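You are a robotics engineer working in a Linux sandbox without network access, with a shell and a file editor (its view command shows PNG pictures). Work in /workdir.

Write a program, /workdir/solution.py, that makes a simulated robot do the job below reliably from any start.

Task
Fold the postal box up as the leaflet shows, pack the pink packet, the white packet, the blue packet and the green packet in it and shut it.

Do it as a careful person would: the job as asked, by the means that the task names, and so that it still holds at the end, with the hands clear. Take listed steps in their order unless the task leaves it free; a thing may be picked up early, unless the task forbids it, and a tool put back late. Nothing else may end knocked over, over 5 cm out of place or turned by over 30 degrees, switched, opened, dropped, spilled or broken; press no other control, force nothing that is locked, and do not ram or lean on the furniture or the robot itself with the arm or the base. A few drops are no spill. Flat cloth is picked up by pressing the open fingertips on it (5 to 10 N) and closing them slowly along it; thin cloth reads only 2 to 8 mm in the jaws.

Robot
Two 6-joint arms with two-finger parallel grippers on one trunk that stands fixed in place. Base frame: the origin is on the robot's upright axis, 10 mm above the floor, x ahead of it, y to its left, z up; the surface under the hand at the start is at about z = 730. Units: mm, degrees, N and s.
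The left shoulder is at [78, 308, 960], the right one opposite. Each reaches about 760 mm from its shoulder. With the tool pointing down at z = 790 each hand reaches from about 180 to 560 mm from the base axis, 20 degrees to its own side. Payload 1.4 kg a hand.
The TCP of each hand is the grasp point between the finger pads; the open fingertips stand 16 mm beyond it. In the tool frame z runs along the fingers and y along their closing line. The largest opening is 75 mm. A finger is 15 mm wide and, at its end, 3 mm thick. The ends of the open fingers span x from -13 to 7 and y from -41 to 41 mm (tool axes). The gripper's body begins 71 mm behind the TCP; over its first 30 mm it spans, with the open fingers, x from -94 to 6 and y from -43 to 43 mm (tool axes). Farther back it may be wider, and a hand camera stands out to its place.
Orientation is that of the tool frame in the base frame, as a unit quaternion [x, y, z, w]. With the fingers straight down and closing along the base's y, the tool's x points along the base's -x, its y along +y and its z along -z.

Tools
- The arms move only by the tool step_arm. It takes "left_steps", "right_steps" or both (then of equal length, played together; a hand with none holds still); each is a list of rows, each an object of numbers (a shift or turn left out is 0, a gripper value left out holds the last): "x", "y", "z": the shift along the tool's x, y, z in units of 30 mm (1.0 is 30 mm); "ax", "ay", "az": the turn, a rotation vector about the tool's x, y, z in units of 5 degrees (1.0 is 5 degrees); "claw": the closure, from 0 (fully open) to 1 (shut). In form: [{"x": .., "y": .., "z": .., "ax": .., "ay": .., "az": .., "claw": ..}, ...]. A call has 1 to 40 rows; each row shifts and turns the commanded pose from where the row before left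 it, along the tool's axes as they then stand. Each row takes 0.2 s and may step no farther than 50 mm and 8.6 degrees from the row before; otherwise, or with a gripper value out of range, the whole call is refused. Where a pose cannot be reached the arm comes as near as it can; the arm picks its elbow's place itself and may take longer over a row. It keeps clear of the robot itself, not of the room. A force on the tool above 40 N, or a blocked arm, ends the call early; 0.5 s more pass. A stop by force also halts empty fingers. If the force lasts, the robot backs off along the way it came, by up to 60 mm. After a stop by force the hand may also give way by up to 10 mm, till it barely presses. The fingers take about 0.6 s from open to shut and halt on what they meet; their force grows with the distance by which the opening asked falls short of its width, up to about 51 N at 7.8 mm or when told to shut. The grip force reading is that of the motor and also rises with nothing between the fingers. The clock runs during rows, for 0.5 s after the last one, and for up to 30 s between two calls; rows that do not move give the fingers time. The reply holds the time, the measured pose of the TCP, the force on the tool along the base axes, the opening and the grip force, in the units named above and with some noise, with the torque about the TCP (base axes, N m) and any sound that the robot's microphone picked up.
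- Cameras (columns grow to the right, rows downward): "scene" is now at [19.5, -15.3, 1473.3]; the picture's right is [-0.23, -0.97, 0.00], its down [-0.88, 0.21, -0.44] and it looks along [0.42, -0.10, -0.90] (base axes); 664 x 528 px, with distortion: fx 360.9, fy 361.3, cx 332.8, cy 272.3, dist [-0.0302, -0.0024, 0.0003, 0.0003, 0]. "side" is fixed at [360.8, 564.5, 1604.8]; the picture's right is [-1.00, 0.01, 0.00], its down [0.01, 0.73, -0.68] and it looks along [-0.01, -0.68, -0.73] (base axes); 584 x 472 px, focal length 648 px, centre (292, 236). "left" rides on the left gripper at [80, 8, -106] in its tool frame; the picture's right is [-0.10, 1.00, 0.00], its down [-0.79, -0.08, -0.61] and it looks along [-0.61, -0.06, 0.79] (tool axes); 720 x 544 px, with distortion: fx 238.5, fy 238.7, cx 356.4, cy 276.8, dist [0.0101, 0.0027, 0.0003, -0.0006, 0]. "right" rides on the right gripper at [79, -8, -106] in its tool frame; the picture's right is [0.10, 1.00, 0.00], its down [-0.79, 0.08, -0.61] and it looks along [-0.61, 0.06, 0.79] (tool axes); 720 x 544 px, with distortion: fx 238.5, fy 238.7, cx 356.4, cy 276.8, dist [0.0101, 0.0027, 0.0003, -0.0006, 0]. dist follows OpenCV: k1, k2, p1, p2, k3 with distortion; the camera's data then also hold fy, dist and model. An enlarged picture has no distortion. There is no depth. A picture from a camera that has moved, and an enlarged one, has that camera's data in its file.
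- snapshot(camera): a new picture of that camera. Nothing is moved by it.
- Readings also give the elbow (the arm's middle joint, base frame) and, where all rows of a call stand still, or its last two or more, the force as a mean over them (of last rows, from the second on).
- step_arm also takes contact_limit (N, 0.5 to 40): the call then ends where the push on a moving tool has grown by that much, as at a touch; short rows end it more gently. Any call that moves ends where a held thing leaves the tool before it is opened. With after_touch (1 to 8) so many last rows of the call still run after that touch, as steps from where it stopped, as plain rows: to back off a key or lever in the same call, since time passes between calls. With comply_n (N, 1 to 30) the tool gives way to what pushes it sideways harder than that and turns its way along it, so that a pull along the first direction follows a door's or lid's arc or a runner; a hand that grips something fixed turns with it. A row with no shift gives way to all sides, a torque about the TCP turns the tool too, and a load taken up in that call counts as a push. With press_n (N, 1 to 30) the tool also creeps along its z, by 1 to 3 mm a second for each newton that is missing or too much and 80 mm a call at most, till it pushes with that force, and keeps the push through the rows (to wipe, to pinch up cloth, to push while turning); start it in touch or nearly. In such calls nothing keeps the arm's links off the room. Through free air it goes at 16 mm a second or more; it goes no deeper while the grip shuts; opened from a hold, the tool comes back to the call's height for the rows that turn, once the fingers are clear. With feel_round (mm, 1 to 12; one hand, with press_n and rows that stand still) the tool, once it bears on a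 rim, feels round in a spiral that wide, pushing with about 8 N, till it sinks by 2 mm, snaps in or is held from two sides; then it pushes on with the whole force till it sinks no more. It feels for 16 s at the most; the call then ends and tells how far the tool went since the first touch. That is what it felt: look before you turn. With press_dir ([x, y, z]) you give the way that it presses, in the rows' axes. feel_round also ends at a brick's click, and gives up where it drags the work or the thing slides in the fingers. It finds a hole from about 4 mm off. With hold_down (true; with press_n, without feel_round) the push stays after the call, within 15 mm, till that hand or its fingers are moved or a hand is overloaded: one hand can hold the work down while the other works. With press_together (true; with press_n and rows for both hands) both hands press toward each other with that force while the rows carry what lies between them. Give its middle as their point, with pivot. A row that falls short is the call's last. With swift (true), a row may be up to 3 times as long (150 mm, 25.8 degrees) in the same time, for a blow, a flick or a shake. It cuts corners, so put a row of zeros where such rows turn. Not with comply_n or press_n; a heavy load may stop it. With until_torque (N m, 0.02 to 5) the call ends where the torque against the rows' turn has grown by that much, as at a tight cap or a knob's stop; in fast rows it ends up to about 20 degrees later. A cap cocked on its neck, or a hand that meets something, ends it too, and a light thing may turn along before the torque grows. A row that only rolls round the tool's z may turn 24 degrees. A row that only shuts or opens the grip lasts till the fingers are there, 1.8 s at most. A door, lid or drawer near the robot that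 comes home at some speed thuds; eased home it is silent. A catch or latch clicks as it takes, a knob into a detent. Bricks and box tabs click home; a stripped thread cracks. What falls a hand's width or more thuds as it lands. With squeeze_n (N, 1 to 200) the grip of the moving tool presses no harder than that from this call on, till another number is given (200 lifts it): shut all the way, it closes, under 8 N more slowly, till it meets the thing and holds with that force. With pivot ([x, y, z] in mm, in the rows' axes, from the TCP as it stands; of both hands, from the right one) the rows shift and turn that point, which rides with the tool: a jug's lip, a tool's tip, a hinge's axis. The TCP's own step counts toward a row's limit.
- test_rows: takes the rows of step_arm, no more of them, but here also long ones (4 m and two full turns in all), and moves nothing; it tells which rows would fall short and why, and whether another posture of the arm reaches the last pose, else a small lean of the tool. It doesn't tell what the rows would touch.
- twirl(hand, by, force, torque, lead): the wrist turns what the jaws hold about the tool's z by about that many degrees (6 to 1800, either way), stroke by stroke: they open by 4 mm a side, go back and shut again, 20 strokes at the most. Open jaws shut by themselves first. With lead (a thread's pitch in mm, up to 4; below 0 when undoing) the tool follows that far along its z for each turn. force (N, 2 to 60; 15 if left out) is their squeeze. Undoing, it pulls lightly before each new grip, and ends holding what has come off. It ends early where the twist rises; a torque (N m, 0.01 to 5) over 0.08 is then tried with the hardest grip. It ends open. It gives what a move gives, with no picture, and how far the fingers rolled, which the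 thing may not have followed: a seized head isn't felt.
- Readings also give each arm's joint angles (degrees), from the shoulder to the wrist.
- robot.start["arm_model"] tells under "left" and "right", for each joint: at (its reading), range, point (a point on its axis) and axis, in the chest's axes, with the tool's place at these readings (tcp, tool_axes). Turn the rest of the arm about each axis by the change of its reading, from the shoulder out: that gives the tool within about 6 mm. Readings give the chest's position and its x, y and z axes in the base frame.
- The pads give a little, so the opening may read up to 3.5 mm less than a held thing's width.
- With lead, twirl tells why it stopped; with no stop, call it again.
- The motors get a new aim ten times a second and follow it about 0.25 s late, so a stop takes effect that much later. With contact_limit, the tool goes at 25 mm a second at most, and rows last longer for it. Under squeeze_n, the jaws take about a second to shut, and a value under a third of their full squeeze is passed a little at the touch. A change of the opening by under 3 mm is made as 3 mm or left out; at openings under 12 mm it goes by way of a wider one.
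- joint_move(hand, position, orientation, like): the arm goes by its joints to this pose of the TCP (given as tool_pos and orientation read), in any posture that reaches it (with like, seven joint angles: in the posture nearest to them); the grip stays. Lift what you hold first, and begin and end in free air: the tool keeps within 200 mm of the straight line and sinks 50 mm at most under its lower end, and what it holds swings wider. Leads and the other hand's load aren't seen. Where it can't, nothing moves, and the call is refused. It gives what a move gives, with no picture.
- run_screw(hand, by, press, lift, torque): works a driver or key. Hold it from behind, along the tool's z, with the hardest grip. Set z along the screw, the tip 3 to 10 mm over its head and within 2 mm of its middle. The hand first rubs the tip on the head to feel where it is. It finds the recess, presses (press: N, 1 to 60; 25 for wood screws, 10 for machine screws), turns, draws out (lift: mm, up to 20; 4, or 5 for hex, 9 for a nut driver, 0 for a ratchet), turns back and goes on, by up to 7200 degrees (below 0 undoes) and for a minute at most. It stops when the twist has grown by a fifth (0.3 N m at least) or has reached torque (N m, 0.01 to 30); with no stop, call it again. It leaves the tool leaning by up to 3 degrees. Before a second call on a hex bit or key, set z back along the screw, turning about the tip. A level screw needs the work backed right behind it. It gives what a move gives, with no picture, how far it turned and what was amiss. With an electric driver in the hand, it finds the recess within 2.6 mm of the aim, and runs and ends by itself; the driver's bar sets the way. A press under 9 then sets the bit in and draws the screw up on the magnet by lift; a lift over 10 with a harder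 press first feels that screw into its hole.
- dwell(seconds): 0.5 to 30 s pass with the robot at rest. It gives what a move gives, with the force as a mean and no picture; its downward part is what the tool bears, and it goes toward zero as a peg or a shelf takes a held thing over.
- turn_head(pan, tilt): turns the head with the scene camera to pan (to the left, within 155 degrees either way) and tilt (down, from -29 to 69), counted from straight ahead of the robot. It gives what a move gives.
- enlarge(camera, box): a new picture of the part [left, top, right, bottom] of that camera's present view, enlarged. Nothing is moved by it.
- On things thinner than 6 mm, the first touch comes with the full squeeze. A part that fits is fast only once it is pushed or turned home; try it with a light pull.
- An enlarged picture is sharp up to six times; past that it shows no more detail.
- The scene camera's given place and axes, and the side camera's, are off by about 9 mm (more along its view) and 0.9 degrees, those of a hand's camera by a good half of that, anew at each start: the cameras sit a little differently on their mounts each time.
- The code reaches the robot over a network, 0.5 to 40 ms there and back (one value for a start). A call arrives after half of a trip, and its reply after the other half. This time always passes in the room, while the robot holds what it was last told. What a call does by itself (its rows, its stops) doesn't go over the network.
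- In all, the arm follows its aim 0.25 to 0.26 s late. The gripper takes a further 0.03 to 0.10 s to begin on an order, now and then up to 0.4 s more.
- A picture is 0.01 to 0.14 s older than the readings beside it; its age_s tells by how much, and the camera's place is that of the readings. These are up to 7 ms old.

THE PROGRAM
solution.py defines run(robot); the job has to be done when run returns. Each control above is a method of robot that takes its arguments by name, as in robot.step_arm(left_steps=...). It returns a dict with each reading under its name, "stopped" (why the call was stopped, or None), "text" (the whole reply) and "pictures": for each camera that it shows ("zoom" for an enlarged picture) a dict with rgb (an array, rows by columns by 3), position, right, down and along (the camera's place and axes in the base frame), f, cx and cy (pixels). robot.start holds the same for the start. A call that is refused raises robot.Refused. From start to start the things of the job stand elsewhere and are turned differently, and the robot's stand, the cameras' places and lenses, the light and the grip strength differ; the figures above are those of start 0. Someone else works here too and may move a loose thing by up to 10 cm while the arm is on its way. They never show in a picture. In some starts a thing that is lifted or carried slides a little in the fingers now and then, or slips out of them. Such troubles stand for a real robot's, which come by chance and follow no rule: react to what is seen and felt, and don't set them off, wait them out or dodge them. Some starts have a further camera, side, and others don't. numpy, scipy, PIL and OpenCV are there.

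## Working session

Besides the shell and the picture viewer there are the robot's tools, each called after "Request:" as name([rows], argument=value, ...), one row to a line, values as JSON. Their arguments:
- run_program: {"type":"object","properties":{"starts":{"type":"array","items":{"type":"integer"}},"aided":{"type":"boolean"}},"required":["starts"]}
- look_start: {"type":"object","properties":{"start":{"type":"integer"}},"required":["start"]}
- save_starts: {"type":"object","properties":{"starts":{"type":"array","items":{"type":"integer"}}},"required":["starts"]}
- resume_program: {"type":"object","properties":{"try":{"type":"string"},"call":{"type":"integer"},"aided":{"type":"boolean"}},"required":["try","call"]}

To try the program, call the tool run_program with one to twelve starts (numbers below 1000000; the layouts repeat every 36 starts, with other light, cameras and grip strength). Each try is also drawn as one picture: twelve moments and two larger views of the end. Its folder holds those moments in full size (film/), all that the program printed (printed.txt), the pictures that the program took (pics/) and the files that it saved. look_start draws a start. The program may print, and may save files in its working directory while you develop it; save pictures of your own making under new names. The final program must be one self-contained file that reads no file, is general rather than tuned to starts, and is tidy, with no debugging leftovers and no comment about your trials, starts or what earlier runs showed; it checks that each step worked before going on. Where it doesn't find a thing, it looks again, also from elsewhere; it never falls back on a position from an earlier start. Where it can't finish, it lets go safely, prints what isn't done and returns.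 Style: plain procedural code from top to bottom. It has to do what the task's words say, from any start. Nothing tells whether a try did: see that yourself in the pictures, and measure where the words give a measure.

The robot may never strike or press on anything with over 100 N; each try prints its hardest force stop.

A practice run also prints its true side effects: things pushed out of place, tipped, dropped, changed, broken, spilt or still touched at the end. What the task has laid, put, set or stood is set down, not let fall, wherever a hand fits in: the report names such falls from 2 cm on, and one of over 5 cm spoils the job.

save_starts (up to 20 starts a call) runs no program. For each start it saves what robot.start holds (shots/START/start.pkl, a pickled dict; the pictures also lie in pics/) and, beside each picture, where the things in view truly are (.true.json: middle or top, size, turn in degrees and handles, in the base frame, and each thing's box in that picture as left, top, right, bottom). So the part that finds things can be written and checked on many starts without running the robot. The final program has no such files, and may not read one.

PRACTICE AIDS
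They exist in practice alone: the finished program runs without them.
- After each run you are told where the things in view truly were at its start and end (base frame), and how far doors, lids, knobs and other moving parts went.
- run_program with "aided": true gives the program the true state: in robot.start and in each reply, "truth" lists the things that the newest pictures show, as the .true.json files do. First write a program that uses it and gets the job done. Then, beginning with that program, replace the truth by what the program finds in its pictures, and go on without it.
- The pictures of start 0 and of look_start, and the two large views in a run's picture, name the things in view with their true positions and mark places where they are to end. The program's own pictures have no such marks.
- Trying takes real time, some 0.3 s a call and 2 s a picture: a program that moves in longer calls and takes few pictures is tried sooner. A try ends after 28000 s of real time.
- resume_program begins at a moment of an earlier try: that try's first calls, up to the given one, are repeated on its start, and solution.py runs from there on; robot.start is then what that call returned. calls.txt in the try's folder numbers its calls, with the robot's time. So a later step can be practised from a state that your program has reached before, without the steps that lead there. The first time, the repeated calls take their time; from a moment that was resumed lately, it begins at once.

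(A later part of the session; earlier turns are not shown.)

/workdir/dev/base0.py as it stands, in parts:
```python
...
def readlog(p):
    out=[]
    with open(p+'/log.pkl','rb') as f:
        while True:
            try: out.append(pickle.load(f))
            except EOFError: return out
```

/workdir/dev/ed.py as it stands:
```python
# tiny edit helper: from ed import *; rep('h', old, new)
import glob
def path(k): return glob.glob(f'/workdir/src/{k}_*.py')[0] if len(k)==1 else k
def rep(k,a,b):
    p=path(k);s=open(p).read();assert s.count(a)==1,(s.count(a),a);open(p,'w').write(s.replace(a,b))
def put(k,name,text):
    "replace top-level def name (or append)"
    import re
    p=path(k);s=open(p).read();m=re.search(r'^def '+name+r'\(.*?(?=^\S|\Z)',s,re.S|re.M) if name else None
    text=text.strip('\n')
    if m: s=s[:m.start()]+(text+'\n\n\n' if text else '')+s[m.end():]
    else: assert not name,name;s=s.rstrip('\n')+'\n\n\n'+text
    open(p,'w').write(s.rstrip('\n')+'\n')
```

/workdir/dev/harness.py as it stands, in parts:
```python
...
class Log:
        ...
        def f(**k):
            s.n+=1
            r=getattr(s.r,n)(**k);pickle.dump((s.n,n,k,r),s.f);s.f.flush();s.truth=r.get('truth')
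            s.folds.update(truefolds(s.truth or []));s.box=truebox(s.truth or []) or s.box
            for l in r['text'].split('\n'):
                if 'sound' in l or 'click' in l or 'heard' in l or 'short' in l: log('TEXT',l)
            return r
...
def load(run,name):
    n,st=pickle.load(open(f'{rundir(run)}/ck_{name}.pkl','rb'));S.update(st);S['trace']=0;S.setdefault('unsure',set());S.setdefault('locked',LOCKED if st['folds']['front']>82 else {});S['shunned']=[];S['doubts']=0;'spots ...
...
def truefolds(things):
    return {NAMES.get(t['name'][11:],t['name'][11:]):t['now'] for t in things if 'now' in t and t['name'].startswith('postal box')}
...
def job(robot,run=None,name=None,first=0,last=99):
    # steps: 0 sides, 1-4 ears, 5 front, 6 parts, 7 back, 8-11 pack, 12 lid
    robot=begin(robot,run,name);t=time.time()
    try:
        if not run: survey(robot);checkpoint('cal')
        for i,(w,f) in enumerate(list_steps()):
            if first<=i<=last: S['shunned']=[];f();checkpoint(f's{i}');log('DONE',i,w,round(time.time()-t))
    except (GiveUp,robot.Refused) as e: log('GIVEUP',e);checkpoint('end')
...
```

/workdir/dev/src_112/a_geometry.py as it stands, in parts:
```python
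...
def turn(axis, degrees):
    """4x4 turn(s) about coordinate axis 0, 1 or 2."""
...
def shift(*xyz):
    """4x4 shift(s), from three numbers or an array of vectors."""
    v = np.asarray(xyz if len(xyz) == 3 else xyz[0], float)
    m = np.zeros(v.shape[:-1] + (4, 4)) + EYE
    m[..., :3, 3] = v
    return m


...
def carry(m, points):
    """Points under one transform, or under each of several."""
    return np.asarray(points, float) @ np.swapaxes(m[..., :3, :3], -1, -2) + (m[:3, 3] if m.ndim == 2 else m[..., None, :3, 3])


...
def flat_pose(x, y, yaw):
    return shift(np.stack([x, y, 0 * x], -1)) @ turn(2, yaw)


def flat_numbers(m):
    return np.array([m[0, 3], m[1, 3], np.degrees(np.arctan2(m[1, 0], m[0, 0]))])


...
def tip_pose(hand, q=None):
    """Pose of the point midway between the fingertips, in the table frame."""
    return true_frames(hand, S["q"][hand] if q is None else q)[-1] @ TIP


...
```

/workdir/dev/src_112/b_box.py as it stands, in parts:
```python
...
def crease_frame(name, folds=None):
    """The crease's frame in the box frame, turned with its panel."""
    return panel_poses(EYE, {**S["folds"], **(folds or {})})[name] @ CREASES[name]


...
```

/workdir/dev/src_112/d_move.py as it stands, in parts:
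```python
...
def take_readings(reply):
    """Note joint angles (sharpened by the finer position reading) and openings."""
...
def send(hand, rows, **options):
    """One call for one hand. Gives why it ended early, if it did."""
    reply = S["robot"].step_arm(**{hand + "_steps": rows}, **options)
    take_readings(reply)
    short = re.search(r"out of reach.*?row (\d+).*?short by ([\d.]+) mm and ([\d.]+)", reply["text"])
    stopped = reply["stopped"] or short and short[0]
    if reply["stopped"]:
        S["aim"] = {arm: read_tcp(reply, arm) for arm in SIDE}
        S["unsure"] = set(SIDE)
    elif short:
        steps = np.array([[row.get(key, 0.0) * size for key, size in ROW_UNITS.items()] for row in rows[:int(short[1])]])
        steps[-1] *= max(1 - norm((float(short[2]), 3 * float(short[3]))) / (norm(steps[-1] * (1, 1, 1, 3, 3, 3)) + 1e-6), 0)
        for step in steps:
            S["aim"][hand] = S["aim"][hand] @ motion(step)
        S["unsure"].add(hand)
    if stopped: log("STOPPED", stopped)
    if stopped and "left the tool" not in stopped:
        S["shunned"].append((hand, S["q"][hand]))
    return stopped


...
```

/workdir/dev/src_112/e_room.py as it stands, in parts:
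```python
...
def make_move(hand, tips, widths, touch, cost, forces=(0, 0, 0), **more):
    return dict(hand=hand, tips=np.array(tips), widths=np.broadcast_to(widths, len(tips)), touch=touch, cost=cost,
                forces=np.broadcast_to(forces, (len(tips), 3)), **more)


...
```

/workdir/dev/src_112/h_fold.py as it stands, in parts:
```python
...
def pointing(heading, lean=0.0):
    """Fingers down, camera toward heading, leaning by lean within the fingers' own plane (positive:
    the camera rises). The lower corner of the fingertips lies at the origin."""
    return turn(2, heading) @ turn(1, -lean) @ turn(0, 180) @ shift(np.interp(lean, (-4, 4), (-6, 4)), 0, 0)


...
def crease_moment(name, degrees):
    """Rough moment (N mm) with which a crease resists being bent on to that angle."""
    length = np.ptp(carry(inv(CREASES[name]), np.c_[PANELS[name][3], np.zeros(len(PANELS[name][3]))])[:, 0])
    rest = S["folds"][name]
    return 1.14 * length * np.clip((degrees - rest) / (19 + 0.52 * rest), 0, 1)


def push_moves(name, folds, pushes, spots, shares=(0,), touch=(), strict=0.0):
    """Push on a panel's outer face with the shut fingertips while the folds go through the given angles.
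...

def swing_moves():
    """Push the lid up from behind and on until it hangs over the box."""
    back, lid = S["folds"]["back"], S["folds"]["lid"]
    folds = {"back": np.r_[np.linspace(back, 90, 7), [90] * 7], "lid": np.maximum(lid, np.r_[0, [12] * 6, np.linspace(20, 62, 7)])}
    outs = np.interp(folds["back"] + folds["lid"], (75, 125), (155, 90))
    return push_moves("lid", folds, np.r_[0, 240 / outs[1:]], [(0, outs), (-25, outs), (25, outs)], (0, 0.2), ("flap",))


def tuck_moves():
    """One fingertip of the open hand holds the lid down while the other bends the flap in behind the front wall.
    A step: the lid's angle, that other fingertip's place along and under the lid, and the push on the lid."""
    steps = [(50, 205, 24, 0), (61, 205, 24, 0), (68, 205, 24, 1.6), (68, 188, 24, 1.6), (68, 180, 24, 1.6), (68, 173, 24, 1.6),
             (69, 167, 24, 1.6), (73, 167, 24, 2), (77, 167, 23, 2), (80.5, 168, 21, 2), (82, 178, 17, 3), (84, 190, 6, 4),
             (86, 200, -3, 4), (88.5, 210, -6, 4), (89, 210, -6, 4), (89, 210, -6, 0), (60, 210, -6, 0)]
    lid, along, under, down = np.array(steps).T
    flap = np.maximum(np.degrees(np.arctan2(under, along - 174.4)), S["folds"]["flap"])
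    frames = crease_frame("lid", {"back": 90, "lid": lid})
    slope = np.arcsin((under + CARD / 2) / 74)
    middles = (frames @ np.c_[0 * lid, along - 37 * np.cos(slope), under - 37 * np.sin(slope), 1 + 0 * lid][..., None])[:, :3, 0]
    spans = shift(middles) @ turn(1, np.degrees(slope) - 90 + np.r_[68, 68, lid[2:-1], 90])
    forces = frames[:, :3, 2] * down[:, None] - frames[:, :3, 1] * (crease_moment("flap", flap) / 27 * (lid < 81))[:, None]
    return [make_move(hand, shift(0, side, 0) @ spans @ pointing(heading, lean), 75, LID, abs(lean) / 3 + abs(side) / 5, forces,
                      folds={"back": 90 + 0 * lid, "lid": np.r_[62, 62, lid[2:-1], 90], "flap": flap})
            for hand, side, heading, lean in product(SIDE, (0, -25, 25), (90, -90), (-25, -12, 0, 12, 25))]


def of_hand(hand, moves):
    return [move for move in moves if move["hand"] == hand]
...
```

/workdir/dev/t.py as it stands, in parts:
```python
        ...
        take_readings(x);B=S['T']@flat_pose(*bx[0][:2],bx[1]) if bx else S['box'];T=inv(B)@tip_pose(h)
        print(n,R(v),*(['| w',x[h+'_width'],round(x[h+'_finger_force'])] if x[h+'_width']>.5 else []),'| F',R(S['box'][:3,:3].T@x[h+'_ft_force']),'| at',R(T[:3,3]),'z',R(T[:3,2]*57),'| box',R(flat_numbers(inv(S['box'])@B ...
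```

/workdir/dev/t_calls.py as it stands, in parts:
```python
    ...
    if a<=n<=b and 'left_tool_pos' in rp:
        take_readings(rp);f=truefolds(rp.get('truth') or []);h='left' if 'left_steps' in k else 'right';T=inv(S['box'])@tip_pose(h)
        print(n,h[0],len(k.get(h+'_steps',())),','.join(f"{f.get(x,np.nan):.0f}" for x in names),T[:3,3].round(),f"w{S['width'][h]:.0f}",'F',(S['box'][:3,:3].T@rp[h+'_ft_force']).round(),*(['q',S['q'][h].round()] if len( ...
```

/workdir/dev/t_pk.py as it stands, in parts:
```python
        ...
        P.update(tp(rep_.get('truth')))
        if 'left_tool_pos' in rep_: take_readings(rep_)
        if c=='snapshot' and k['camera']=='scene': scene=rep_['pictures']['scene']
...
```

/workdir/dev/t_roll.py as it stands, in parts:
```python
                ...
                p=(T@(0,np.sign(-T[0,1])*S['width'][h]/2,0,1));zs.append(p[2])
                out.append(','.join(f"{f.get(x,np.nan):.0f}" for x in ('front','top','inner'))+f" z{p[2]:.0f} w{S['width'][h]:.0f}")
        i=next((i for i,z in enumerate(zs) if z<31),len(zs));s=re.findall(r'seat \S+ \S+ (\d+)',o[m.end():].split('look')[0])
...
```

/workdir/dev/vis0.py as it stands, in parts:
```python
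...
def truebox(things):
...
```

View /workdir/runs/112_start20/film.png

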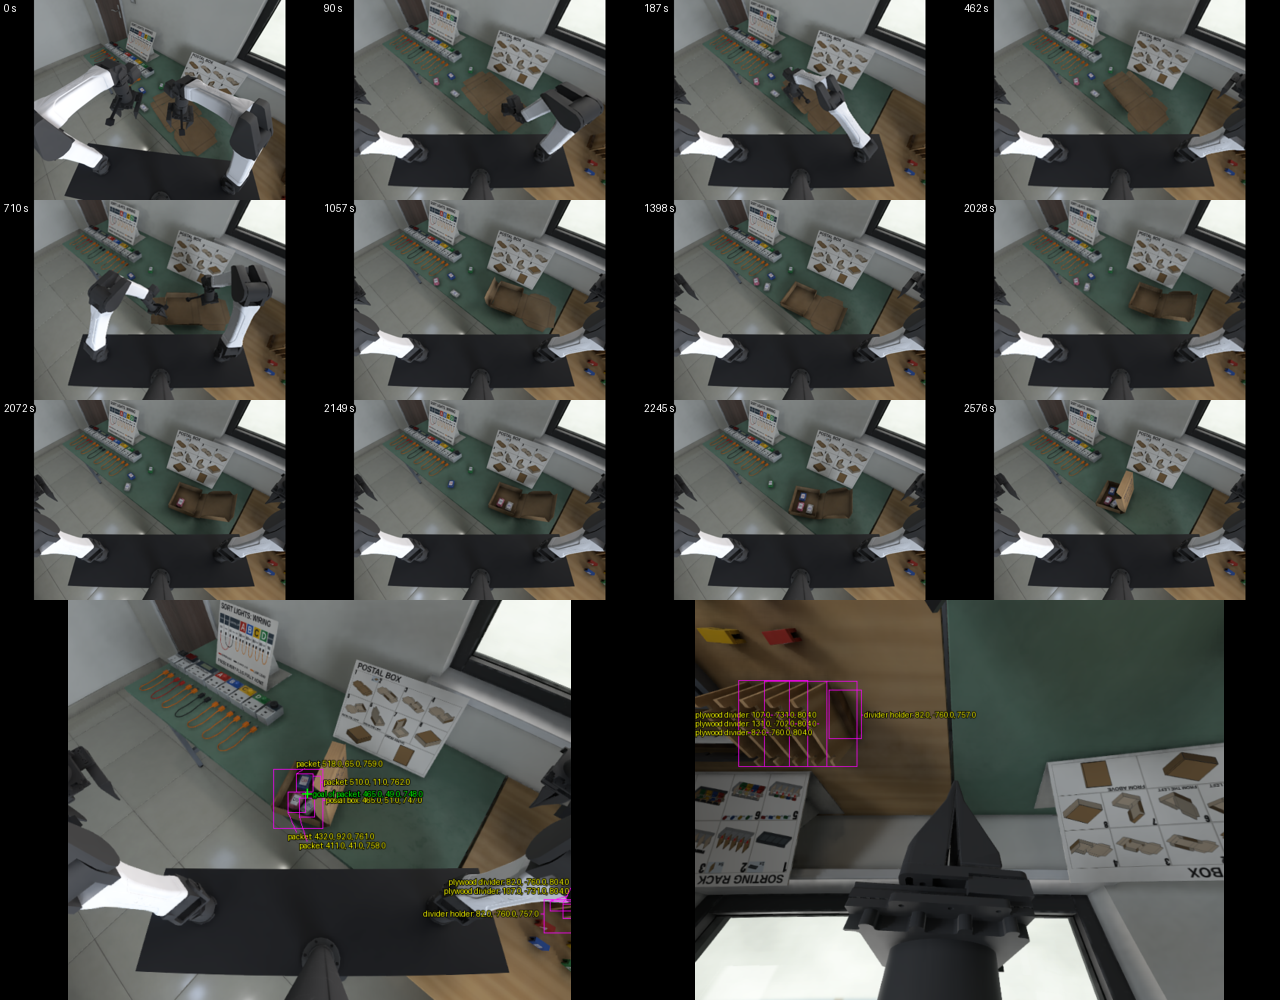

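```bash
cd /workdir/dev; cat > t_lid.py <<'E'
from t_pk import *
# t_lid.py run start a b folds : tips relative to the true box
r=(sys.argv[1],sys.argv[2]);load(r,'cal');a,b=int(sys.argv[3]),int(sys.argv[4]);names=sys.argv[5].replace('_',' ').split(',');only=sys.argv[6] if len(sys.argv)>6 else 'lr'
B=S['box']
for n,c,k,rp in readlog(r):
    t=rp.get('truth') or [];bx=truebox(t)
    if bx: B=S['T']@flat_pose(*bx[0][:2],bx[1])
    if a<=n<=b and 'left_tool_pos' in rp and c=='step_arm':
        take_readings(rp);f=truefolds(t);h='left' if 'left_steps' in k else 'right';T=inv(B)@tip_pose(h)
        if h[0] in only: print(n,h[0],','.join(f"{f.get(x,np.nan):.0f}".replace('nan','-') for x in names),*T[:3,3].round().astype(int),f"w{S['width'][h]:.0f}",'F',*(B[:3,:3].T@rp[h+'_ft_force']).round().astype(int),'B',*flat_numbers(B).round().astype(int),bx and bx[2] or '',(rp['stopped'] or '')[:18])
E
python3 t_lid.py 112 20 1138 1274 back,lid,flap
```

```text
1138 l 90,70,59 60 -5 95 w75 F 6 10 0 B 432 -30 77  
1139 r 90,70,59 -94 -3 38 w0 F -1 2 0 B 432 -28 77  
1140 l 90,69,80 45 -5 94 w75 F 2 -3 3 B 432 -28 77  
1141 r 89,70,80 -95 0 37 w0 F -2 1 2 B 432 -28 77  
1142 l 86,72,92 36 -4 92 w75 F 9 9 1 B 432 -28 77  
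1143 r 86,72,93 -96 0 37 w0 F -5 4 0 B 432 -28 77  
1144 l 85,75,108 30 -5 86 w75 F 3 -5 4 B 432 -28 77  
1145 l 86,79,108 33 -5 76 w75 F 1 -7 3 B 432 -28 77  
1146 l 86,82,108 34 -4 70 w75 F 1 -7 3 B 433 -28 77  
1147 l 86,83,108 35 -5 66 w75 F 3 -1 3 B 433 -28 77  
1148 l 86,84,108 35 -5 63 w75 F 4 -3 4 B 433 -28 77  
1149 r 86,84,108 -96 0 35 w0 F 0 -1 -1 B 433 -30 77  
1150 l 90,79,107 45 -8 65 w75 F -5 -5 1 B 438 -22 77  
1151 l 90,76,105 44 -6 74 w75 F 2 5 5 B 441 -18 77  
1152 l 90,74,105 44 -6 78 w75 F 3 7 8 B 441 -18 77  
1153 l 90,75,105 46 -7 75 w75 F -3 0 14 B 441 -18 77  
1154 l 80,60,62 41 -3 141 w75 F 1 2 -2 B 441 -17 77  
1155 r 80,60,62 -111 5 35 w0 F 0 -2 -1 B 441 -17 77  
1156 r 80,60,62 -152 4 82 w0 F 1 0 -3 B 441 -17 77  
1157 l 48,47,62 466 286 305 w75 F 3 -3 3 B 442 -15 77  
1158 r -,47,62 -483 70 302 w0 F 1 -1 -2 B 442 -15 77  
1160 l -,47,62 465 287 305 w0 F 1 -2 1 B 442 -15 77  
1161 l -,47,- 141 -4 84 w0 F -2 7 1 B 442 -15 77  
1162 l 48,-,- 108 -2 36 w0 F 2 -1 1 B 442 -15 77  
1163 l 48,-,- 96 -1 32 w0 F 2 -12 -3 B 442 -15 77  
1164 l 48,-,- 96 -1 32 w0 F 2 -4 -2 B 442 -15 77  
1165 r -,47,62 -142 26 206 w0 F -1 -3 3 B 442 -15 77  
1166 r -,47,62 -124 26 167 w0 F -2 -2 1 B 442 -15 77  
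1167 l -,47,62 96 -2 36 w0 F 3 -10 -4 B 442 -15 77  
1168 r -,47,62 -111 24 166 w0 F -1 5 0 B 442 -15 77  
1169 l -,47,62 96 -2 39 w0 F 1 4 0 B 442 -17 77  
1170 r 55,50,62 -89 26 159 w0 F -1 0 3 B 442 -17 77  
1171 l 55,50,62 96 -1 37 w0 F 1 -5 -1 B 442 -17 77  
1172 r 60,54,62 -75 27 147 w0 F -3 3 1 B 442 -17 77  
1173 r 62,59,62 -61 25 139 w0 F -1 0 3 B 442 -17 77  
1174 r 63,61,62 -56 25 133 w0 F -6 1 6 B 443 -16 77  
1175 r 65,60,62 -53 24 131 w0 F -11 5 9 B 449 -5 76  
1176 l 66,60,62 93 3 33 w0 F 5 4 2 B 449 -5 76  
1177 r 68,59,62 -48 25 129 w0 F -16 2 16 B 453 1 76  
1178 l 76,57,61 93 4 32 w0 F 12 -2 0 B 451 -3 75  
1179 r 77,56,61 -33 25 123 w0 F -10 -2 15 B 451 -3 75  
1180 l 78,56,61 97 -5 32 w0 F 1 -5 -1 B 451 1 75  
1181 l 79,57,61 123 6 80 w0 F -3 8 -1 B 451 1 75  
1182 r 60,55,61 -66 27 162 w0 F 2 -1 -3 B 451 1 75  
1183 l 60,55,61 438 308 305 w0 F 3 -3 4 B 451 1 75  
1184 r -,50,61 -503 55 296 w0 F 3 2 -3 B 451 1 75  
1186 l -,50,61 140 -2 80 w0 F 1 1 3 B 451 1 75  
1187 l 52,-,- 108 -2 35 w0 F 1 0 2 B 451 1 75  
1188 l 52,-,- 97 -1 34 w0 F 2 -3 -1 B 451 1 75  
1189 l 52,-,- 97 -1 33 w0 F 2 -4 -2 B 451 1 75  
1190 r -,50,61 -129 28 200 w0 F -1 -1 2 B 451 1 75  
1191 r -,50,61 -110 28 159 w0 F -1 -1 2 B 451 1 75  
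1192 l -,50,61 97 -1 34 w0 F 1 1 -3 B 451 1 75  
1193 r -,50,61 -98 27 158 w0 F -2 3 0 B 451 1 75  
1194 l 54,50,61 97 -1 36 w0 F 3 -5 -1 B 451 -1 75  
1195 r 59,53,61 -78 25 152 w0 F -3 4 0 B 451 -1 75  
1196 r 60,58,61 -68 26 141 w0 F -2 0 2 B 451 -1 75  
1197 r 63,61,61 -58 27 132 w0 F -3 3 1 B 451 -1 75  
1198 r 64,61,61 -55 26 131 w0 F -8 3 6 B 454 2 74  
1199 r 65,60,61 -53 27 129 w0 F -12 1 10 B 461 12 73  
1200 l 66,60,61 95 2 36 w0 F 7 0 2 B 461 12 73  
1201 r 74,58,61 -38 27 123 w0 F -11 0 12 B 463 17 72  
1202 l 75,58,61 94 1 36 w0 F 11 3 3 B 462 17 72  
1203 r 77,57,61 -34 27 121 w0 F -3 -1 10 B 462 16 72  
1204 l 78,57,61 98 0 35 w0 F 0 3 -2 B 462 15 72  
1205 l 80,58,61 125 9 80 w0 F 0 0 -3 B 462 15 72  
1206 r 60,55,61 -65 29 161 w0 F -1 2 -3 B 462 16 72  
1207 l 60,55,61 405 337 308 w0 F -2 -1 -4 B 462 16 72  
1208 r -,-,- -521 38 302 w0 F 0 1 -3 B 462 16 72  
1210 l -,50,61 140 -4 81 w0 F -2 6 2 B 462 16 72  
1211 l 52,-,- 108 -2 35 w0 F 1 0 2 B 462 16 72  
1212 l 52,-,- 97 -2 32 w0 F 2 -4 -2 B 462 16 72  
1213 l 52,-,- 97 -2 33 w0 F 0 2 -1 B 462 15 72  
1214 r -,50,61 -131 26 200 w0 F 1 -4 2 B 462 15 72  
1215 r -,50,61 -111 27 160 w0 F 0 -1 2 B 462 15 72  
1216 l -,50,61 97 -2 34 w0 F 0 -4 -3 B 462 15 72  
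1217 r 53,50,61 -98 26 159 w0 F -3 3 0 B 462 15 72  
1218 l 53,50,61 97 -1 35 w0 F 2 -6 -3 B 461 14 72  
1219 r 58,53,61 -79 24 152 w0 F -5 5 0 B 461 14 72  
1220 r 61,57,61 -67 24 142 w0 F -2 2 2 B 461 14 72  
1221 r 63,61,61 -58 24 132 w0 F -4 2 2 B 461 14 72  
1222 r 64,61,61 -56 24 130 w0 F -9 0 6 B 464 18 71  
1223 l 65,60,61 96 1 35 w0 F 4 -3 -2 B 464 18 71  
1224 r 66,60,61 -52 24 129 w0 F -14 2 10 B 470 27 71  
1225 l 67,60,61 94 1 35 w0 F 9 -1 2 B 470 27 71  
1226 r 85,72,61 -6 24 93 w0 F -2 1 1 B 454 4 68  
1227 l 85,72,61 104 2 38 w0 F -3 5 3 B 453 3 69  
1228 r 84,67,61 -12 21 105 w0 F 3 -2 -2 B 453 3 69  
1229 l 84,67,61 109 1 37 w0 F 1 -4 -1 B 453 3 69  
1230 r 83,66,61 -12 20 108 w0 F -1 2 -1 B 454 3 69  
1231 l 83,66,61 111 -2 38 w0 F -2 3 0 B 454 3 69  
1232 r 83,65,61 -12 20 109 w0 F 1 0 -1 B 454 3 69  
1233 l 83,65,61 110 4 33 w0 F 2 -3 -2 B 454 3 69  
1234 r 83,65,61 -10 22 111 w0 F 0 -1 -1 B 454 3 69  
1235 l 83,65,61 111 -2 38 w0 F 0 0 -1 B 454 3 69  
1236 r 83,65,61 -11 19 110 w0 F 3 -3 -1 B 454 3 69  
1237 l 83,65,61 112 1 35 w0 F 1 -3 -1 B 454 3 69  
1238 r 84,68,61 -5 21 102 w0 F -4 1 1 B 454 3 69  
1239 r 86,73,61 1 21 92 w0 F -3 3 1 B 454 3 69  
1240 r 86,73,61 1 20 93 w0 F 4 -5 -2 B 454 3 69  
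1241 l 86,73,61 111 0 36 w0 F -1 4 0 B 454 3 69  
1242 l 86,73,61 156 0 78 w0 F -1 0 -3 B 454 3 69  
1243 l 86,73,61 156 0 78 w75 F 0 0 -2 B 454 3 69  
1244 l 86,73,61 61 -12 152 w75 F 3 9 -1 B 454 3 69  
1245 l 86,73,61 78 -8 118 w75 F -2 -14 1 B 454 3 69  
1246 l 87,75,61 87 -6 101 w75 F -2 -6 1 B 454 3 69  
1247 l 87,74,61 86 -6 104 w75 F 1 7 -2 B 454 3 69  
1248 r 87,74,61 -32 19 161 w0 F 1 1 -3 B 454 3 69  
1249 r 87,74,61 -124 -7 82 w0 F 2 0 3 B 454 3 69  
1250 r 90,69,61 -95 -10 42 w0 F -3 3 3 B 457 9 69  
1251 r 89,69,61 -96 -7 36 w0 F -4 2 2 B 460 18 70  
1252 r 89,69,61 -95 -7 36 w0 F -2 4 1 B 460 18 70  
1253 l 89,74,61 59 -6 92 w75 F 3 8 0 B 461 18 70  
1254 r 89,73,61 -96 -6 37 w0 F -2 0 0 B 461 19 71  
1255 l 88,72,75 45 -6 93 w75 F 3 -1 0 B 461 19 71  
1256 r 86,74,75 -96 -2 36 w0 F -1 0 2 B 461 19 71  
1257 l 85,74,99 31 -6 92 w75 F 6 7 1 B 461 20 71  
1258 r 85,74,99 -97 -3 36 w0 F -3 0 1 B 461 20 71  
1259 l 85,75,108 29 -6 86 w75 F 3 -5 4 B 461 20 71  
1260 l 86,79,107 33 -6 77 w75 F 3 -10 2 B 461 19 71  
1261 l 86,82,107 35 -7 70 w75 F 4 -3 2 B 461 19 71  
1262 l 86,84,107 36 -6 64 w75 F 4 -3 4 B 461 19 70  
1263 l 86,84,107 36 -7 64 w75 F 4 -2 3 B 461 19 70  
1264 r 86,84,107 -97 -4 35 w0 F 0 -2 -2 B 462 18 70  
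1265 l 90,80,106 46 -7 65 w75 F -2 0 2 B 464 21 70  
1266 l 90,76,104 46 -7 73 w75 F 1 8 4 B 470 26 70  
1267 l 90,76,104 44 -7 73 w75 F -1 -4 10 B 470 27 70  
1268 l 90,77,104 47 -7 72 w75 F -3 -4 13 B 470 27 70  
1269 l 80,61,62 42 -4 139 w75 F 2 6 -2 B 470 27 70  
1270 r 80,61,62 -108 1 35 w0 F 0 -1 -2 B 470 27 70  
1271 r 80,61,62 -152 0 81 w0 F 2 -2 -2 B 470 27 70  
1272 l 49,49,62 349 353 304 w75 F 5 -3 5 B 479 53 70  
1273 r -,-,- -564 23 302 w0 F -3 -3 1 B 479 53 70  
```

```bash
cd /workdir/dev; python3 t_lid.py 112 236 1096 1116 back,lid,flap l; python3 t_lid.py 112 30 1054 1074 back,lid,flap l;
```

```text
1097 l 90,69,99 35 -6 92 w75 F 4 0 4 B 430 10 78  
1099 l 87,74,107 31 -5 85 w75 F 4 -1 5 B 430 10 78  
1100 l 86,79,107 33 -6 76 w75 F 2 -5 2 B 430 10 78  
1101 l 86,82,107 34 -6 69 w75 F 2 -6 1 B 430 10 78  
1102 l 86,83,107 35 -6 65 w75 F 2 -7 2 B 430 10 78  
1103 l 86,83,105 37 -6 66 w75 F 4 5 1 B 430 10 78  
1105 l 89,88,91 52 -6 57 w75 F -1 2 0 B 430 26 78  
1106 l 89,88,91 56 -8 60 w75 F 5 11 1 B 430 27 78  
1107 l 88,88,91 54 -9 63 w75 F 0 0 2 B 430 27 78  
1108 l 88,90,89 58 -10 59 w75 F -2 -3 0 B 430 27 78  
1109 l 88,91,89 64 -10 58 w75 F 3 11 1 B 430 27 78  
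1110 l 88,91,89 64 -10 58 w75 F -4 -9 1 B 430 27 78  
1111 l 88,91,89 39 -12 139 w75 F 3 5 -1 B 430 27 78  
1114 l 88,91,89 431 291 307 w75 F 3 -3 3 B 430 27 78  
1055 l 88,73,92 36 -6 91 w75 F 4 -2 3 B 410 -46 73  
1057 l 86,76,102 31 -6 87 w75 F 6 1 3 B 410 -45 73  
1058 l 86,81,102 34 -6 78 w75 F 0 -10 3 B 410 -46 73  
1059 l 86,83,102 36 -5 70 w75 F 2 -5 2 B 411 -46 73  
1060 l 87,86,102 37 -5 64 w75 F 4 -1 3 B 411 -46 73  
1061 l 87,86,102 37 -5 64 w75 F 5 2 1 B 411 -46 73  
1063 l 88,89,90 55 -6 61 w75 F -4 -6 0 B 413 -40 73  
1064 l 87,89,90 61 -6 64 w75 F 4 7 2 B 413 -39 73  
1065 l 87,91,89 61 -7 64 w75 F 1 3 1 B 413 -39 73  
1066 l 88,94,86 67 -7 55 w75 F -6 -9 0 B 413 -39 73  
1067 l 88,95,85 74 -6 55 w75 F -4 -6 0 B 413 -38 73  
1068 l 88,95,85 73 -5 59 w75 F 2 3 0 B 413 -38 73  
1069 l 88,95,85 46 -6 137 w75 F 3 4 -2 B 413 -38 73  
1072 l 88,95,85 457 308 310 w75 F 2 -1 0 B 413 -38 73  
```

```bash
cd /workdir/dev; cat > q_.py <<'E'
from t_pk import *
ims=[]
for r,a,b in (((112,20),1144,1154),((112,236),1099,1110),((112,30),1057,1067)):
  load(r,'cal');B=S['box']
  for n,c,k,rp in readlog(r):
    t=rp.get('truth') or [];bx=truebox(t)
    if bx: B=S['T']@flat_pose(*bx[0][:2],bx[1])
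    if a<=n<=b and 'left_steps' in k:
        take_readings(rp);f=truefolds(t);T=inv(B)@tip_pose('left')
        p=carry(T,[(0,37.5,0),(0,-37.5,0)]);p=p[np.argsort(p[:,0])]
        S['folds'].update(f);L=inv(crease_frame('lid'));F=inv(crease_frame('flap'))
        print(n,[round(f[x]) for x in('back','lid','flap')],p[0,::2].round(),p[1,::2].round(),'on lid',carry(L,p[0])[1:].round(),carry(L,p[1])[1:].round(),'on flap',carry(F,p[1])[1:].round(),'z',T[:3,2].round(2)*100,bx and bx[2],list(rp['pictures']))
        if r[1]==20 and n in(1148,1150,1151,1153): ims.append(rp['pictures'])
pickle.dump(ims,open('/tmp/ims.pkl','wb'))
E
python3 q_.py
```

```text
1144 [85, 75, 108] [-8. 86.] [67. 86.] on lid [95. -5.] [166.  20.] on flap [21.  1.] z [  0. -21. -98.] 0 []
1145 [86, 79, 108] [-5. 79.] [70. 74.] on lid [95. -5.] [166.  20.] on flap [21.  1.] z [ -7. -20. -98.] 0 []
1146 [86, 82, 108] [-3. 74.] [71. 65.] on lid [95. -5.] [166.  20.] on flap [21.  1.] z [-12. -20. -97.] 0 []
1147 [86, 83, 108] [-2. 71.] [72. 60.] on lid [95. -5.] [166.  20.] on flap [21.  1.] z [-15. -21. -97.] 0 []
1148 [86, 84, 108] [-2. 69.] [72. 57.] on lid [95. -4.] [166.  20.] on flap [21.  0.] z [-16. -21. -97.] 0 []
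1150 [90, 79, 107] [ 8. 70.] [82. 61.] on lid [101.  -3.] [173.  19.] on flap [19. -6.] z [-12. -22. -97.] 0 []
1151 [90, 76, 105] [ 6. 75.] [81. 73.] on lid [101.  -2.] [173.  18.] on flap [17. -5.] z [ -3. -23. -97.] 0 []
1152 [90, 74, 105] [ 6. 77.] [81. 79.] on lid [101.  -1.] [174.  18.] on flap [17. -6.] z [  2. -23. -97.] 0 []
1153 [90, 75, 105] [ 9. 74.] [84. 75.] on lid [103.   1.] [176.  18.] on flap [17. -8.] z [  1. -24. -97.] 0 []
1154 [80, 60, 62] [  3. 139.] [ 78. 143.] on lid [137.  -4.] [197.  41.] on flap [48. -1.] z [  5. -21. -98.] 0 []
1099 [87, 74, 107] [-6. 85.] [69. 85.] on lid [95. -5.] [165.  19.] on flap [21.  1.] z [  0. -21. -98.] 0 []
1100 [86, 79, 107] [-4. 79.] [71. 74.] on lid [95. -5.] [166.  19.] on flap [20.  0.] z [ -7. -20. -98.] 0 []
1101 [86, 82, 107] [-3. 74.] [72. 65.] on lid [95. -5.] [166.  19.] on flap [20.  1.] z [-13. -20. -97.] 0 []
1102 [86, 83, 107] [-2. 71.] [72. 60.] on lid [95. -5.] [166.  19.] on flap [20.  1.] z [-15. -21. -96.] 0 []
1103 [86, 83, 105] [-0. 71.] [74. 60.] on lid [97. -5.] [167.  20.] on flap [21.  0.] z [-15. -21. -97.] 0 []
1105 [89, 88, 91] [15. 60.] [90. 55.] on lid [108.  -3.] [182.   7.] on flap [  7. -10.] z [ -7. -19. -98.] 0 []
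1106 [89, 88, 91] [18. 59.] [93. 62.] on lid [111.  -4.] [186.  -2.] on flap [ -2. -13.] z [  4. -19. -98.] 0 []
1107 [88, 88, 91] [17. 59.] [91. 66.] on lid [110.  -4.] [185.  -6.] on flap [ -6. -12.] z [  8. -20. -98.] 0 []
1108 [88, 90, 89] [20. 56.] [95. 61.] on lid [113.  -4.] [188.  -8.] on flap [ -8. -16.] z [  7. -21. -97.] 0 []
1109 [88, 91, 89] [27. 55.] [102.  61.] on lid [120.  -4.] [195.  -9.] on flap [ -9. -22.] z [  8. -21. -97.] 0 []
1110 [88, 91, 89] [27. 55.] [102.  61.] on lid [120.  -5.] [195.  -9.] on flap [ -9. -22.] z [  7. -21. -98.] 0 []
1057 [86, 76, 102] [-7. 87.] [68. 87.] on lid [96. -9.] [167.  14.] on flap [15.  3.] z [  0. -20. -98.] 0 []
1058 [86, 81, 102] [-3. 80.] [72. 75.] on lid [96. -9.] [168.  13.] on flap [14.  2.] z [ -6. -21. -98.] 0 []
1059 [86, 83, 102] [-2. 74.] [73. 66.] on lid [96. -8.] [168.  14.] on flap [14.  2.] z [-12. -21. -97.] 0 []
1060 [87, 86, 102] [-0. 69.] [74. 58.] on lid [96. -8.] [168.  14.] on flap [15.  2.] z [-16. -20. -97.] 0 []
1061 [87, 86, 102] [-0. 70.] [74. 58.] on lid [96. -8.] [168.  14.] on flap [14.  2.] z [-16. -20. -97.] 0 []
1063 [88, 89, 90] [18. 63.] [93. 58.] on lid [112.  -7.] [186.   3.] on flap [  3. -14.] z [ -7. -21. -97.] 0 []
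1064 [87, 89, 90] [24. 63.] [99. 65.] on lid [118.  -6.] [193.  -4.] on flap [ -4. -20.] z [  3. -20. -98.] 0 []
1065 [87, 91, 89] [23. 61.] [98. 67.] on lid [118.  -7.] [193. -10.] on flap [-10. -20.] z [  8. -21. -97.] 0 []
1066 [88, 94, 86] [30. 53.] [104.  58.] on lid [123.  -8.] [197. -16.] on flap [-14. -25.] z [  7. -21. -98.] 0 []
1067 [88, 95, 85] [37. 52.] [112.  59.] on lid [130.  -8.] [205. -17.] on flap [-14. -33.] z [  8. -21. -97.] 0 []
```

```bash
cd /workdir/dev && cat > e_.py <<'E'
from ed import *
put('h','swing_moves','''
def swing_moves():
    """Push the lid up from behind and on until it hangs over the box. A lid that is creased already is pushed
    low down, or it would bend on and set its wings against the back ears."""
    back, lid = S["folds"]["back"], S["folds"]["lid"]
    folds = {"back": np.r_[np.linspace(back, 90, 7), [90] * 7],
             "lid": np.maximum(lid + np.r_[0:7, [6] * 7], np.r_[0, [12] * 6, np.linspace(20, 62, 7)])}
    outs = np.interp(folds["back"] + folds["lid"], (75, 125), (155, 90)) if lid < 25 else np.interp(range(14), (5, 13), (22, 70))
    return push_moves("lid", folds, np.r_[0, np.minimum(240 / outs[1:], 3)], [(0, outs), (-25, outs), (25, outs)], (0, 0.2), ("flap", "back"))
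''')
put('h','tuck_moves','''
def tuck_moves():
    """One fingertip holds the lid down while the jaws close on the flap and bend it in behind the front wall. Opening them frees it.
    A step: the lid's angle, the other fingertip's place along and under the lid, the opening, and the push on the lid."""
    steps = [(50, 205, 24, 75, 0), (61, 205, 24, 75, 0), (68, 205, 24, 75, 1.6), (68, 188, 24, 66, 1.6), (68, 180, 24, 61, 1.6),
             (68, 173, 24, 56, 1.6), (69, 167, 24, 56, 1.6), (73, 167, 24, 56, 1.8), (77, 167, 23, 56, 1.8), (80.5, 168, 21, 56, 1.8),
             (82, 187, 18, 75, 2.7), (84, 194, 8, 75, 4), (86, 202, -3, 75, 4), (88.5, 210, -6, 75, 4), (89, 210, -6, 75, 4),
             (89, 210, -6, 75, 0), (60, 210, -6, 75, 0)]
    lid, along, under, width, down = np.array(steps).T
    flap = np.maximum(np.degrees(np.arctan2(under, along - 174.4)), S["folds"]["flap"])
    frames = crease_frame("lid", {"back": 90, "lid": lid})
    slope = np.arcsin((under + CARD / 2) / width)
    middles = (frames @ np.c_[0 * lid, along - width / 2 * np.cos(slope), under - width / 2 * np.sin(slope), 1 + 0 * lid][..., None])[:, :3, 0]
    spans = shift(middles) @ turn(1, np.degrees(slope) - 90 + np.r_[68, 68, lid[2:-1], 90])
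    forces = frames[:, :3, 2] * down[:, None] - frames[:, :3, 1] * (crease_moment("flap", flap) / 27 * (lid < 81))[:, None]
    return [make_move(hand, shift(0, side, 0) @ spans @ pointing(heading, lean), width, LID, abs(lean) / 3 + abs(side) / 5, forces,
                      folds={"back": 90 + 0 * lid, "lid": np.r_[62, 62, lid[2:-1], 90], "flap": flap})
            for hand, side, heading, lean in product(SIDE, (0, -25, 25), (90, -90), (-25, -12, 0, 12, 25))]
''')
E
python3 e_.py; cd ..; cat > solution.py <<'E'
exec(open('/workdir/dev/harness.py').read())
def run(robot): job(robot,(112,20),'1159',9)
E
python3 dev/dry.py 400; cat > dev/t_tuck.py <<'E'
from t_pk import *
# t_tuck.py run start calrun [from]
r=(sys.argv[1],sys.argv[2]);load((sys.argv[3],r[1]),'cal');B=S['box'];a=int(sys.argv[4]) if len(sys.argv)>4 else 0;last=None
for n,c,k,rp in readlog(r):
    t=rp.get('truth') or [];bx=truebox(t);S['folds'].update(truefolds(t))
    if bx: B=S['T']@flat_pose(*bx[0][:2],bx[1])
    if n>=a and c=='step_arm':
        h='left' if 'left_steps' in k else 'right'
        take_readings(rp);f=S['folds'];T=inv(B)@tip_pose(h);w=S['width'][h]
        p=carry(T,[(0,w/2,0),(0,-w/2,0)]);p=p[np.argsort(p[:,0])];L=inv(crease_frame('lid'));I=lambda v:' '.join(f'{x:.0f}' for x in v)
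        if 45<T[2,3]<180: print(n,h[0],I(f[x] for x in('back','lid','flap')),'|',I(carry(L,p[0])[1:]),*(['|',I(carry(L,p[1])[1:]),'| xz',I(p[1,::2]),f'w{w:.0f}'] if w>10 else []),*(['B',I(flat_numbers(B))] if last is None or norm(flat_numbers(B)-last)>2.5 else []));last=flat_numbers(B)
E
```

```text
[1159] shut right 52.3
[1219] CHECKPOINT s9
[1219] DONE 9 shut the lid 1
 dry time 1.4
```

Request:
resume_program(try="112_start20", call=1159, aided=true)

```text
start 20: the program ran to its end; ended at 2464 s after 64 calls; force stops 0; side effects: none; picture: runs/113_start20/film.png
truly, at the start (base frame, mm): postal box middle [524.0, -50.0, 747.0], turned 127.0 degrees; packet middle [617.0, 361.0, 758.0], turned -163.0 degrees; postal box inside top [523.0, -51.0, 748.0], turned 127.0 degrees; packet middle [498.0, 195.0, 755.0], turned 49.0 degrees; packet middle [673.0, 246.0, 756.0], turned -139.0 degrees; packet middle [742.0, 85.0, 759.0], turned 173.0 degrees; postal box right lid wing middle [269.0, -94.0, 747.0], turned to 0.0 degrees (shut 90.0, open 0.0); postal box right back ear middle [353.0, -17.0, 747.0], turned to 0.0 degrees (shut 90.0, open 0.0); postal box lid middle [344.0, -188.0, 747.0], turned to 0.0 degrees (shut 90.0, open 0.0); postal box back wall middle [432.0, -121.0, 747.0], turned to -0.0 degrees (shut 90.0, open 0.0); postal box lid flap middle [260.0, -252.0, 747.0], turned to 0.0 degrees (shut 90.0, open 0.0); postal box right side middle [445.0, 53.0, 747.0], turned to 0.0 degrees (shut 90.0, open 0.0); postal box left lid wing middle [415.0, -286.0, 747.0], turned to 0.0 degrees (shut 90.0, open 0.0); postal box left back ear middle [512.0, -224.0, 747.0], turned to 0.0 degrees (shut 90.0, open 0.0); postal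 box right front ear middle [538.0, 125.0, 747.0], turned to -0.0 degrees (shut 90.0, open 0.0); postal box left side middle [604.0, -154.0, 747.0], turned to 0.0 degrees (shut 90.0, open 0.0)
truly, at the end (base frame, mm): postal box middle [433.0, 0.0, 747.0], turned 167.0 degrees; packet middle [397.0, 33.0, 761.0], turned 164.0 degrees; postal box inside top [432.0, -2.0, 748.0], turned 167.0 degrees; packet middle [380.0, -33.0, 758.0], turned -15.0 degrees; packet middle [481.0, 14.0, 759.0], turned 167.0 degrees; packet middle [472.0, -56.0, 762.0], turned 167.0 degrees; plywood divider middle [131.0, -702.0, 804.0], turned -130.0 degrees; plywood divider middle [107.0, -731.0, 804.0], turned -130.0 degrees; plywood divider middle [82.0, -760.0, 804.0], turned -130.0 degrees; divider holder middle [82.0, -760.0, 757.0], turned -130.0 degrees; plywood divider middle [58.0, -790.0, 804.0], turned -130.0 degrees
truly, parts that move: postal box right lid wing turns from 90 (shut) to 0 (open) degrees: 0 at the start, 0 to 172 on the way, 92.7 at the end; postal box right back ear turns from 90 (shut) to 0 (open) degrees: 0 at the start, -6.6 to 163.2 on the way, 89.4 at the end; postal box lid turns from 90 (shut) to 0 (open) degrees: 0 at the start, -0.8 to 93.7 on the way, 93.7 at the end; postal box back wall turns from 90 (shut) to 0 (open) degrees: -0 at the start, -0.2 to 90.5 on the way, 87.5 at the end; postal box lid flap turns from 90 (shut) to 0 (open) degrees: 0 at the start, 0 to 113.1 on the way, 86.1 at the end; postal box right side turns from 90 (shut) to 0 (open) degrees: 0 at the start, 0 to 137.7 on the way, 90.2 at the end; postal box left lid wing turns from 90 (shut) to 0 (open) degrees: 0 at the start, 0 to 172 on the way, 92.7 at the end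; postal box left back ear turns from 90 (shut) to 0 (open) degrees: 0 at the start, -4.9 to 160.7 on the way, 89.7 at the end
```

```bash
cd /workdir/dev; python3 t_tuck.py 113 20 112; cat t_roll.py; grep -n -E "push|lead|roll|look|STOP" ../runs/112_start5/o.txt | sed -n '/\[44[0-9]\]/,/\[65[0-9]\]/p' | cut -c1-170 | head -24
```

```text
1161 l 0 47 62 | -130 262 B 442 -15 77
1165 r 48 47 62 | 61 -37
1166 r 48 47 62 | 23 -14
1168 r 51 47 62 | 22 -4
1170 r 65 48 62 | 18 -3 B 441 -19 77
1172 r 70 50 62 | 21 -3
1174 r 74 52 62 | 22 -3
1176 r 79 57 62 | 22 -3
1178 r 85 58 62 | 22 -4
1179 r 90 64 61 | 24 -4
1180 r 90 64 61 | 34 -5
1181 r 87 63 61 | 44 -5
1182 r 87 63 61 | 48 -5
1183 r 86 63 61 | 58 -5
1184 r 86 63 61 | 63 -5
1185 r 86 64 61 | 69 -4
1186 r 88 67 61 | 72 -4
1187 r 88 68 61 | 74 -5
1189 l 88 68 61 | 227 70
1190 l 88 68 61 | 217 34 | 237 106 | xz 167 51 w75
1191 l 88 68 61 | 137 -54 | 206 -25 | xz 84 157 w75
1192 l 88 68 61 | 139 -13 | 209 15 | xz 103 122 w75
1193 l 88 74 61 | 140 -4 | 212 18 | xz 112 101 w75
1194 l 86 73 61 | 141 -4 | 212 20 | xz 110 106 w75
1195 r 86 73 61 | 67 -83
1196 r 86 73 61 | -29 -45
1200 l 86 73 61 | 133 -4 | 195 20 | xz 93 101 w66 B 444 -13 77
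1202 l 85 75 74 | 125 -5 | 181 19 | xz 81 94 w61
1204 l 86 77 93 | 121 -5 | 173 16 | xz 75 84 w56
1206 l 86 77 109 | 114 -7 | 166 15 | xz 68 83 w57
1207 l 86 80 111 | 115 -8 | 166 15 | xz 70 76 w57
1208 l 86 82 111 | 115 -8 | 166 15 | xz 71 67 w56
1209 l 87 85 110 | 115 -6 | 167 16 | xz 73 59 w56
1210 l 87 85 107 | 116 -6 | 168 17 | xz 74 59 w56
1212 l 86 83 91 | 116 -3 | 187 18 | xz 93 65 w75 B 451 -4 77
1213 l 87 88 90 | 114 -3 | 189 5 | xz 95 61 w75
1214 l 87 89 90 | 116 -4 | 190 -4 | xz 95 68 w75
1215 l 88 93 87 | 119 -5 | 194 -12 | xz 101 58 w75 B 447 1 77
1216 l 88 93 86 | 120 -5 | 194 -12 | xz 101 58 w75
1217 l 88 94 86 | 124 -5 | 199 -13 | xz 105 59 w75
1218 l 88 94 86 | 96 -89 | 170 -95 | xz 79 141 w75
1220 r 88 94 86 | -63 -31
from t_pk import *
import re
for d in sorted(sum((glob.glob(f'/workdir/runs/{p}*') for p in sys.argv[1:]),[])):
    r=tuple(d.split('/')[-1].split('_start'))
    if not os.path.exists(d+'/o.txt'): continue
    o=open(d+'/o.txt').read();L=None
    for m in list(re.finditer(r'\[(\d+)\] roll (\w+)',o))[:3]:
        if not os.path.exists(f'{d}/ck_{m[1]}.pkl'): continue
        load(r,m[1]);h=m[2];a=int(m[1]);e=re.search(r'\[(\d+)\] (look|seat)',o[m.end():]);b=int(e[1]) if e else a+40;L=L or readlog(r)
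        out=[];zs=[]
        for n,c,k,rp in L:
            if a<n<b and h+'_steps' in k:
                take_readings(rp);f=truefolds(rp.get('truth') or []);T=inv(S['box'])@tip_pose(h)
                p=(T@(0,np.sign(-T[0,1])*S['width'][h]/2,0,1));zs.append(p[2])
                out.append(','.join(f"{f.get(x,np.nan):.0f}" for x in ('front','top','inner'))+f" z{p[2]:.0f} w{S['width'][h]:.0f}")
        i=next((i for i,z in enumerate(zs) if z<31),len(zs));s=re.findall(r'seat \S+ \S+ (\d+)',o[m.end():].split('look')[0])
        print(*r,i,' | '.join(out[i-1:i+3]),*s)
74:[446] look [448. -73.  54.] err [-0.6 -0.   0.4] 0.98 1.00 RBE 82/84
79:[464] look [449. -72.  54.] err [-0.6  0.5  0.4] 0.97 1.00 inner 14/14
80:[464] push left 10.7
81:[468] STOPPED stopped in row 3 (right hand): the force on the tool passed its limit at 40 N (the readings are from after the stop); the commanded pose is now the measu
84:[492] look [449. -72.  54.] err [-0.7 -0.3  0.2] 0.94 1.00 front 43/47 top 34/1 inner 18/22
85:[492] lead left 27.5
86:[517] look [448. -72.  54.] err [-0.1  0.2  0.2] 0.98 1.00 front 15/17 top 34/0 inner 18/21
87:[517] push left 44.4
88:[534] look [448. -72.  54.] err [-0.2  0.1  0.3] 0.98 1.00 front 15/17 top 15/0 inner 19/21
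89:[534] push left 44.1
90:[558] look [448. -72.  54.] err [-0.3  0.3  0.4] 0.98 1.00 front 50/49 inner 20/22
91:[558] lead left 30.9
92:[584] look [448. -73.  54.] err [-0.  -0.4  0.4] 0.98 1.00 front 28/30 top 46/21 inner 19/42
93:[584] roll left 38.3
94:[608] STOPPED stopped in row 3 (left hand): the held thing left the tool; the commanded pose is now the measured one
96:[613] STOPPED out of reach, approached as far as the arm can: row 1 (row 1: the arm can't take that pose from this posture; short by 0.0 mm and 4.0
97:[615] STOPPED stopped in row 2 (left hand): the held thing left the tool; the commanded pose is now the measured one
99:[626] STOPPED stopped in row 8 (left hand): the held thing left the tool; the commanded pose is now the measured one
102:[630] STOPPED out of reach, approached as far as the arm can: row 1 (row 1: the arm can't take that pose from this posture; short by 0.0 mm and 4.0
103:[635] STOPPED stopped in row 8 (left hand): the held thing left the tool; the commanded pose is now the measured one
105:[643] STOPPED stopped in row 8 (left hand): the held thing left the tool; the commanded pose is now the measured one
109:[656] look [445. -76.  54.] err [-0.3  0.1  0.5] 0.99 1.00 front 46/51 top 58/34 inner 49/72 RFE 92/81 LFE 93/80
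```

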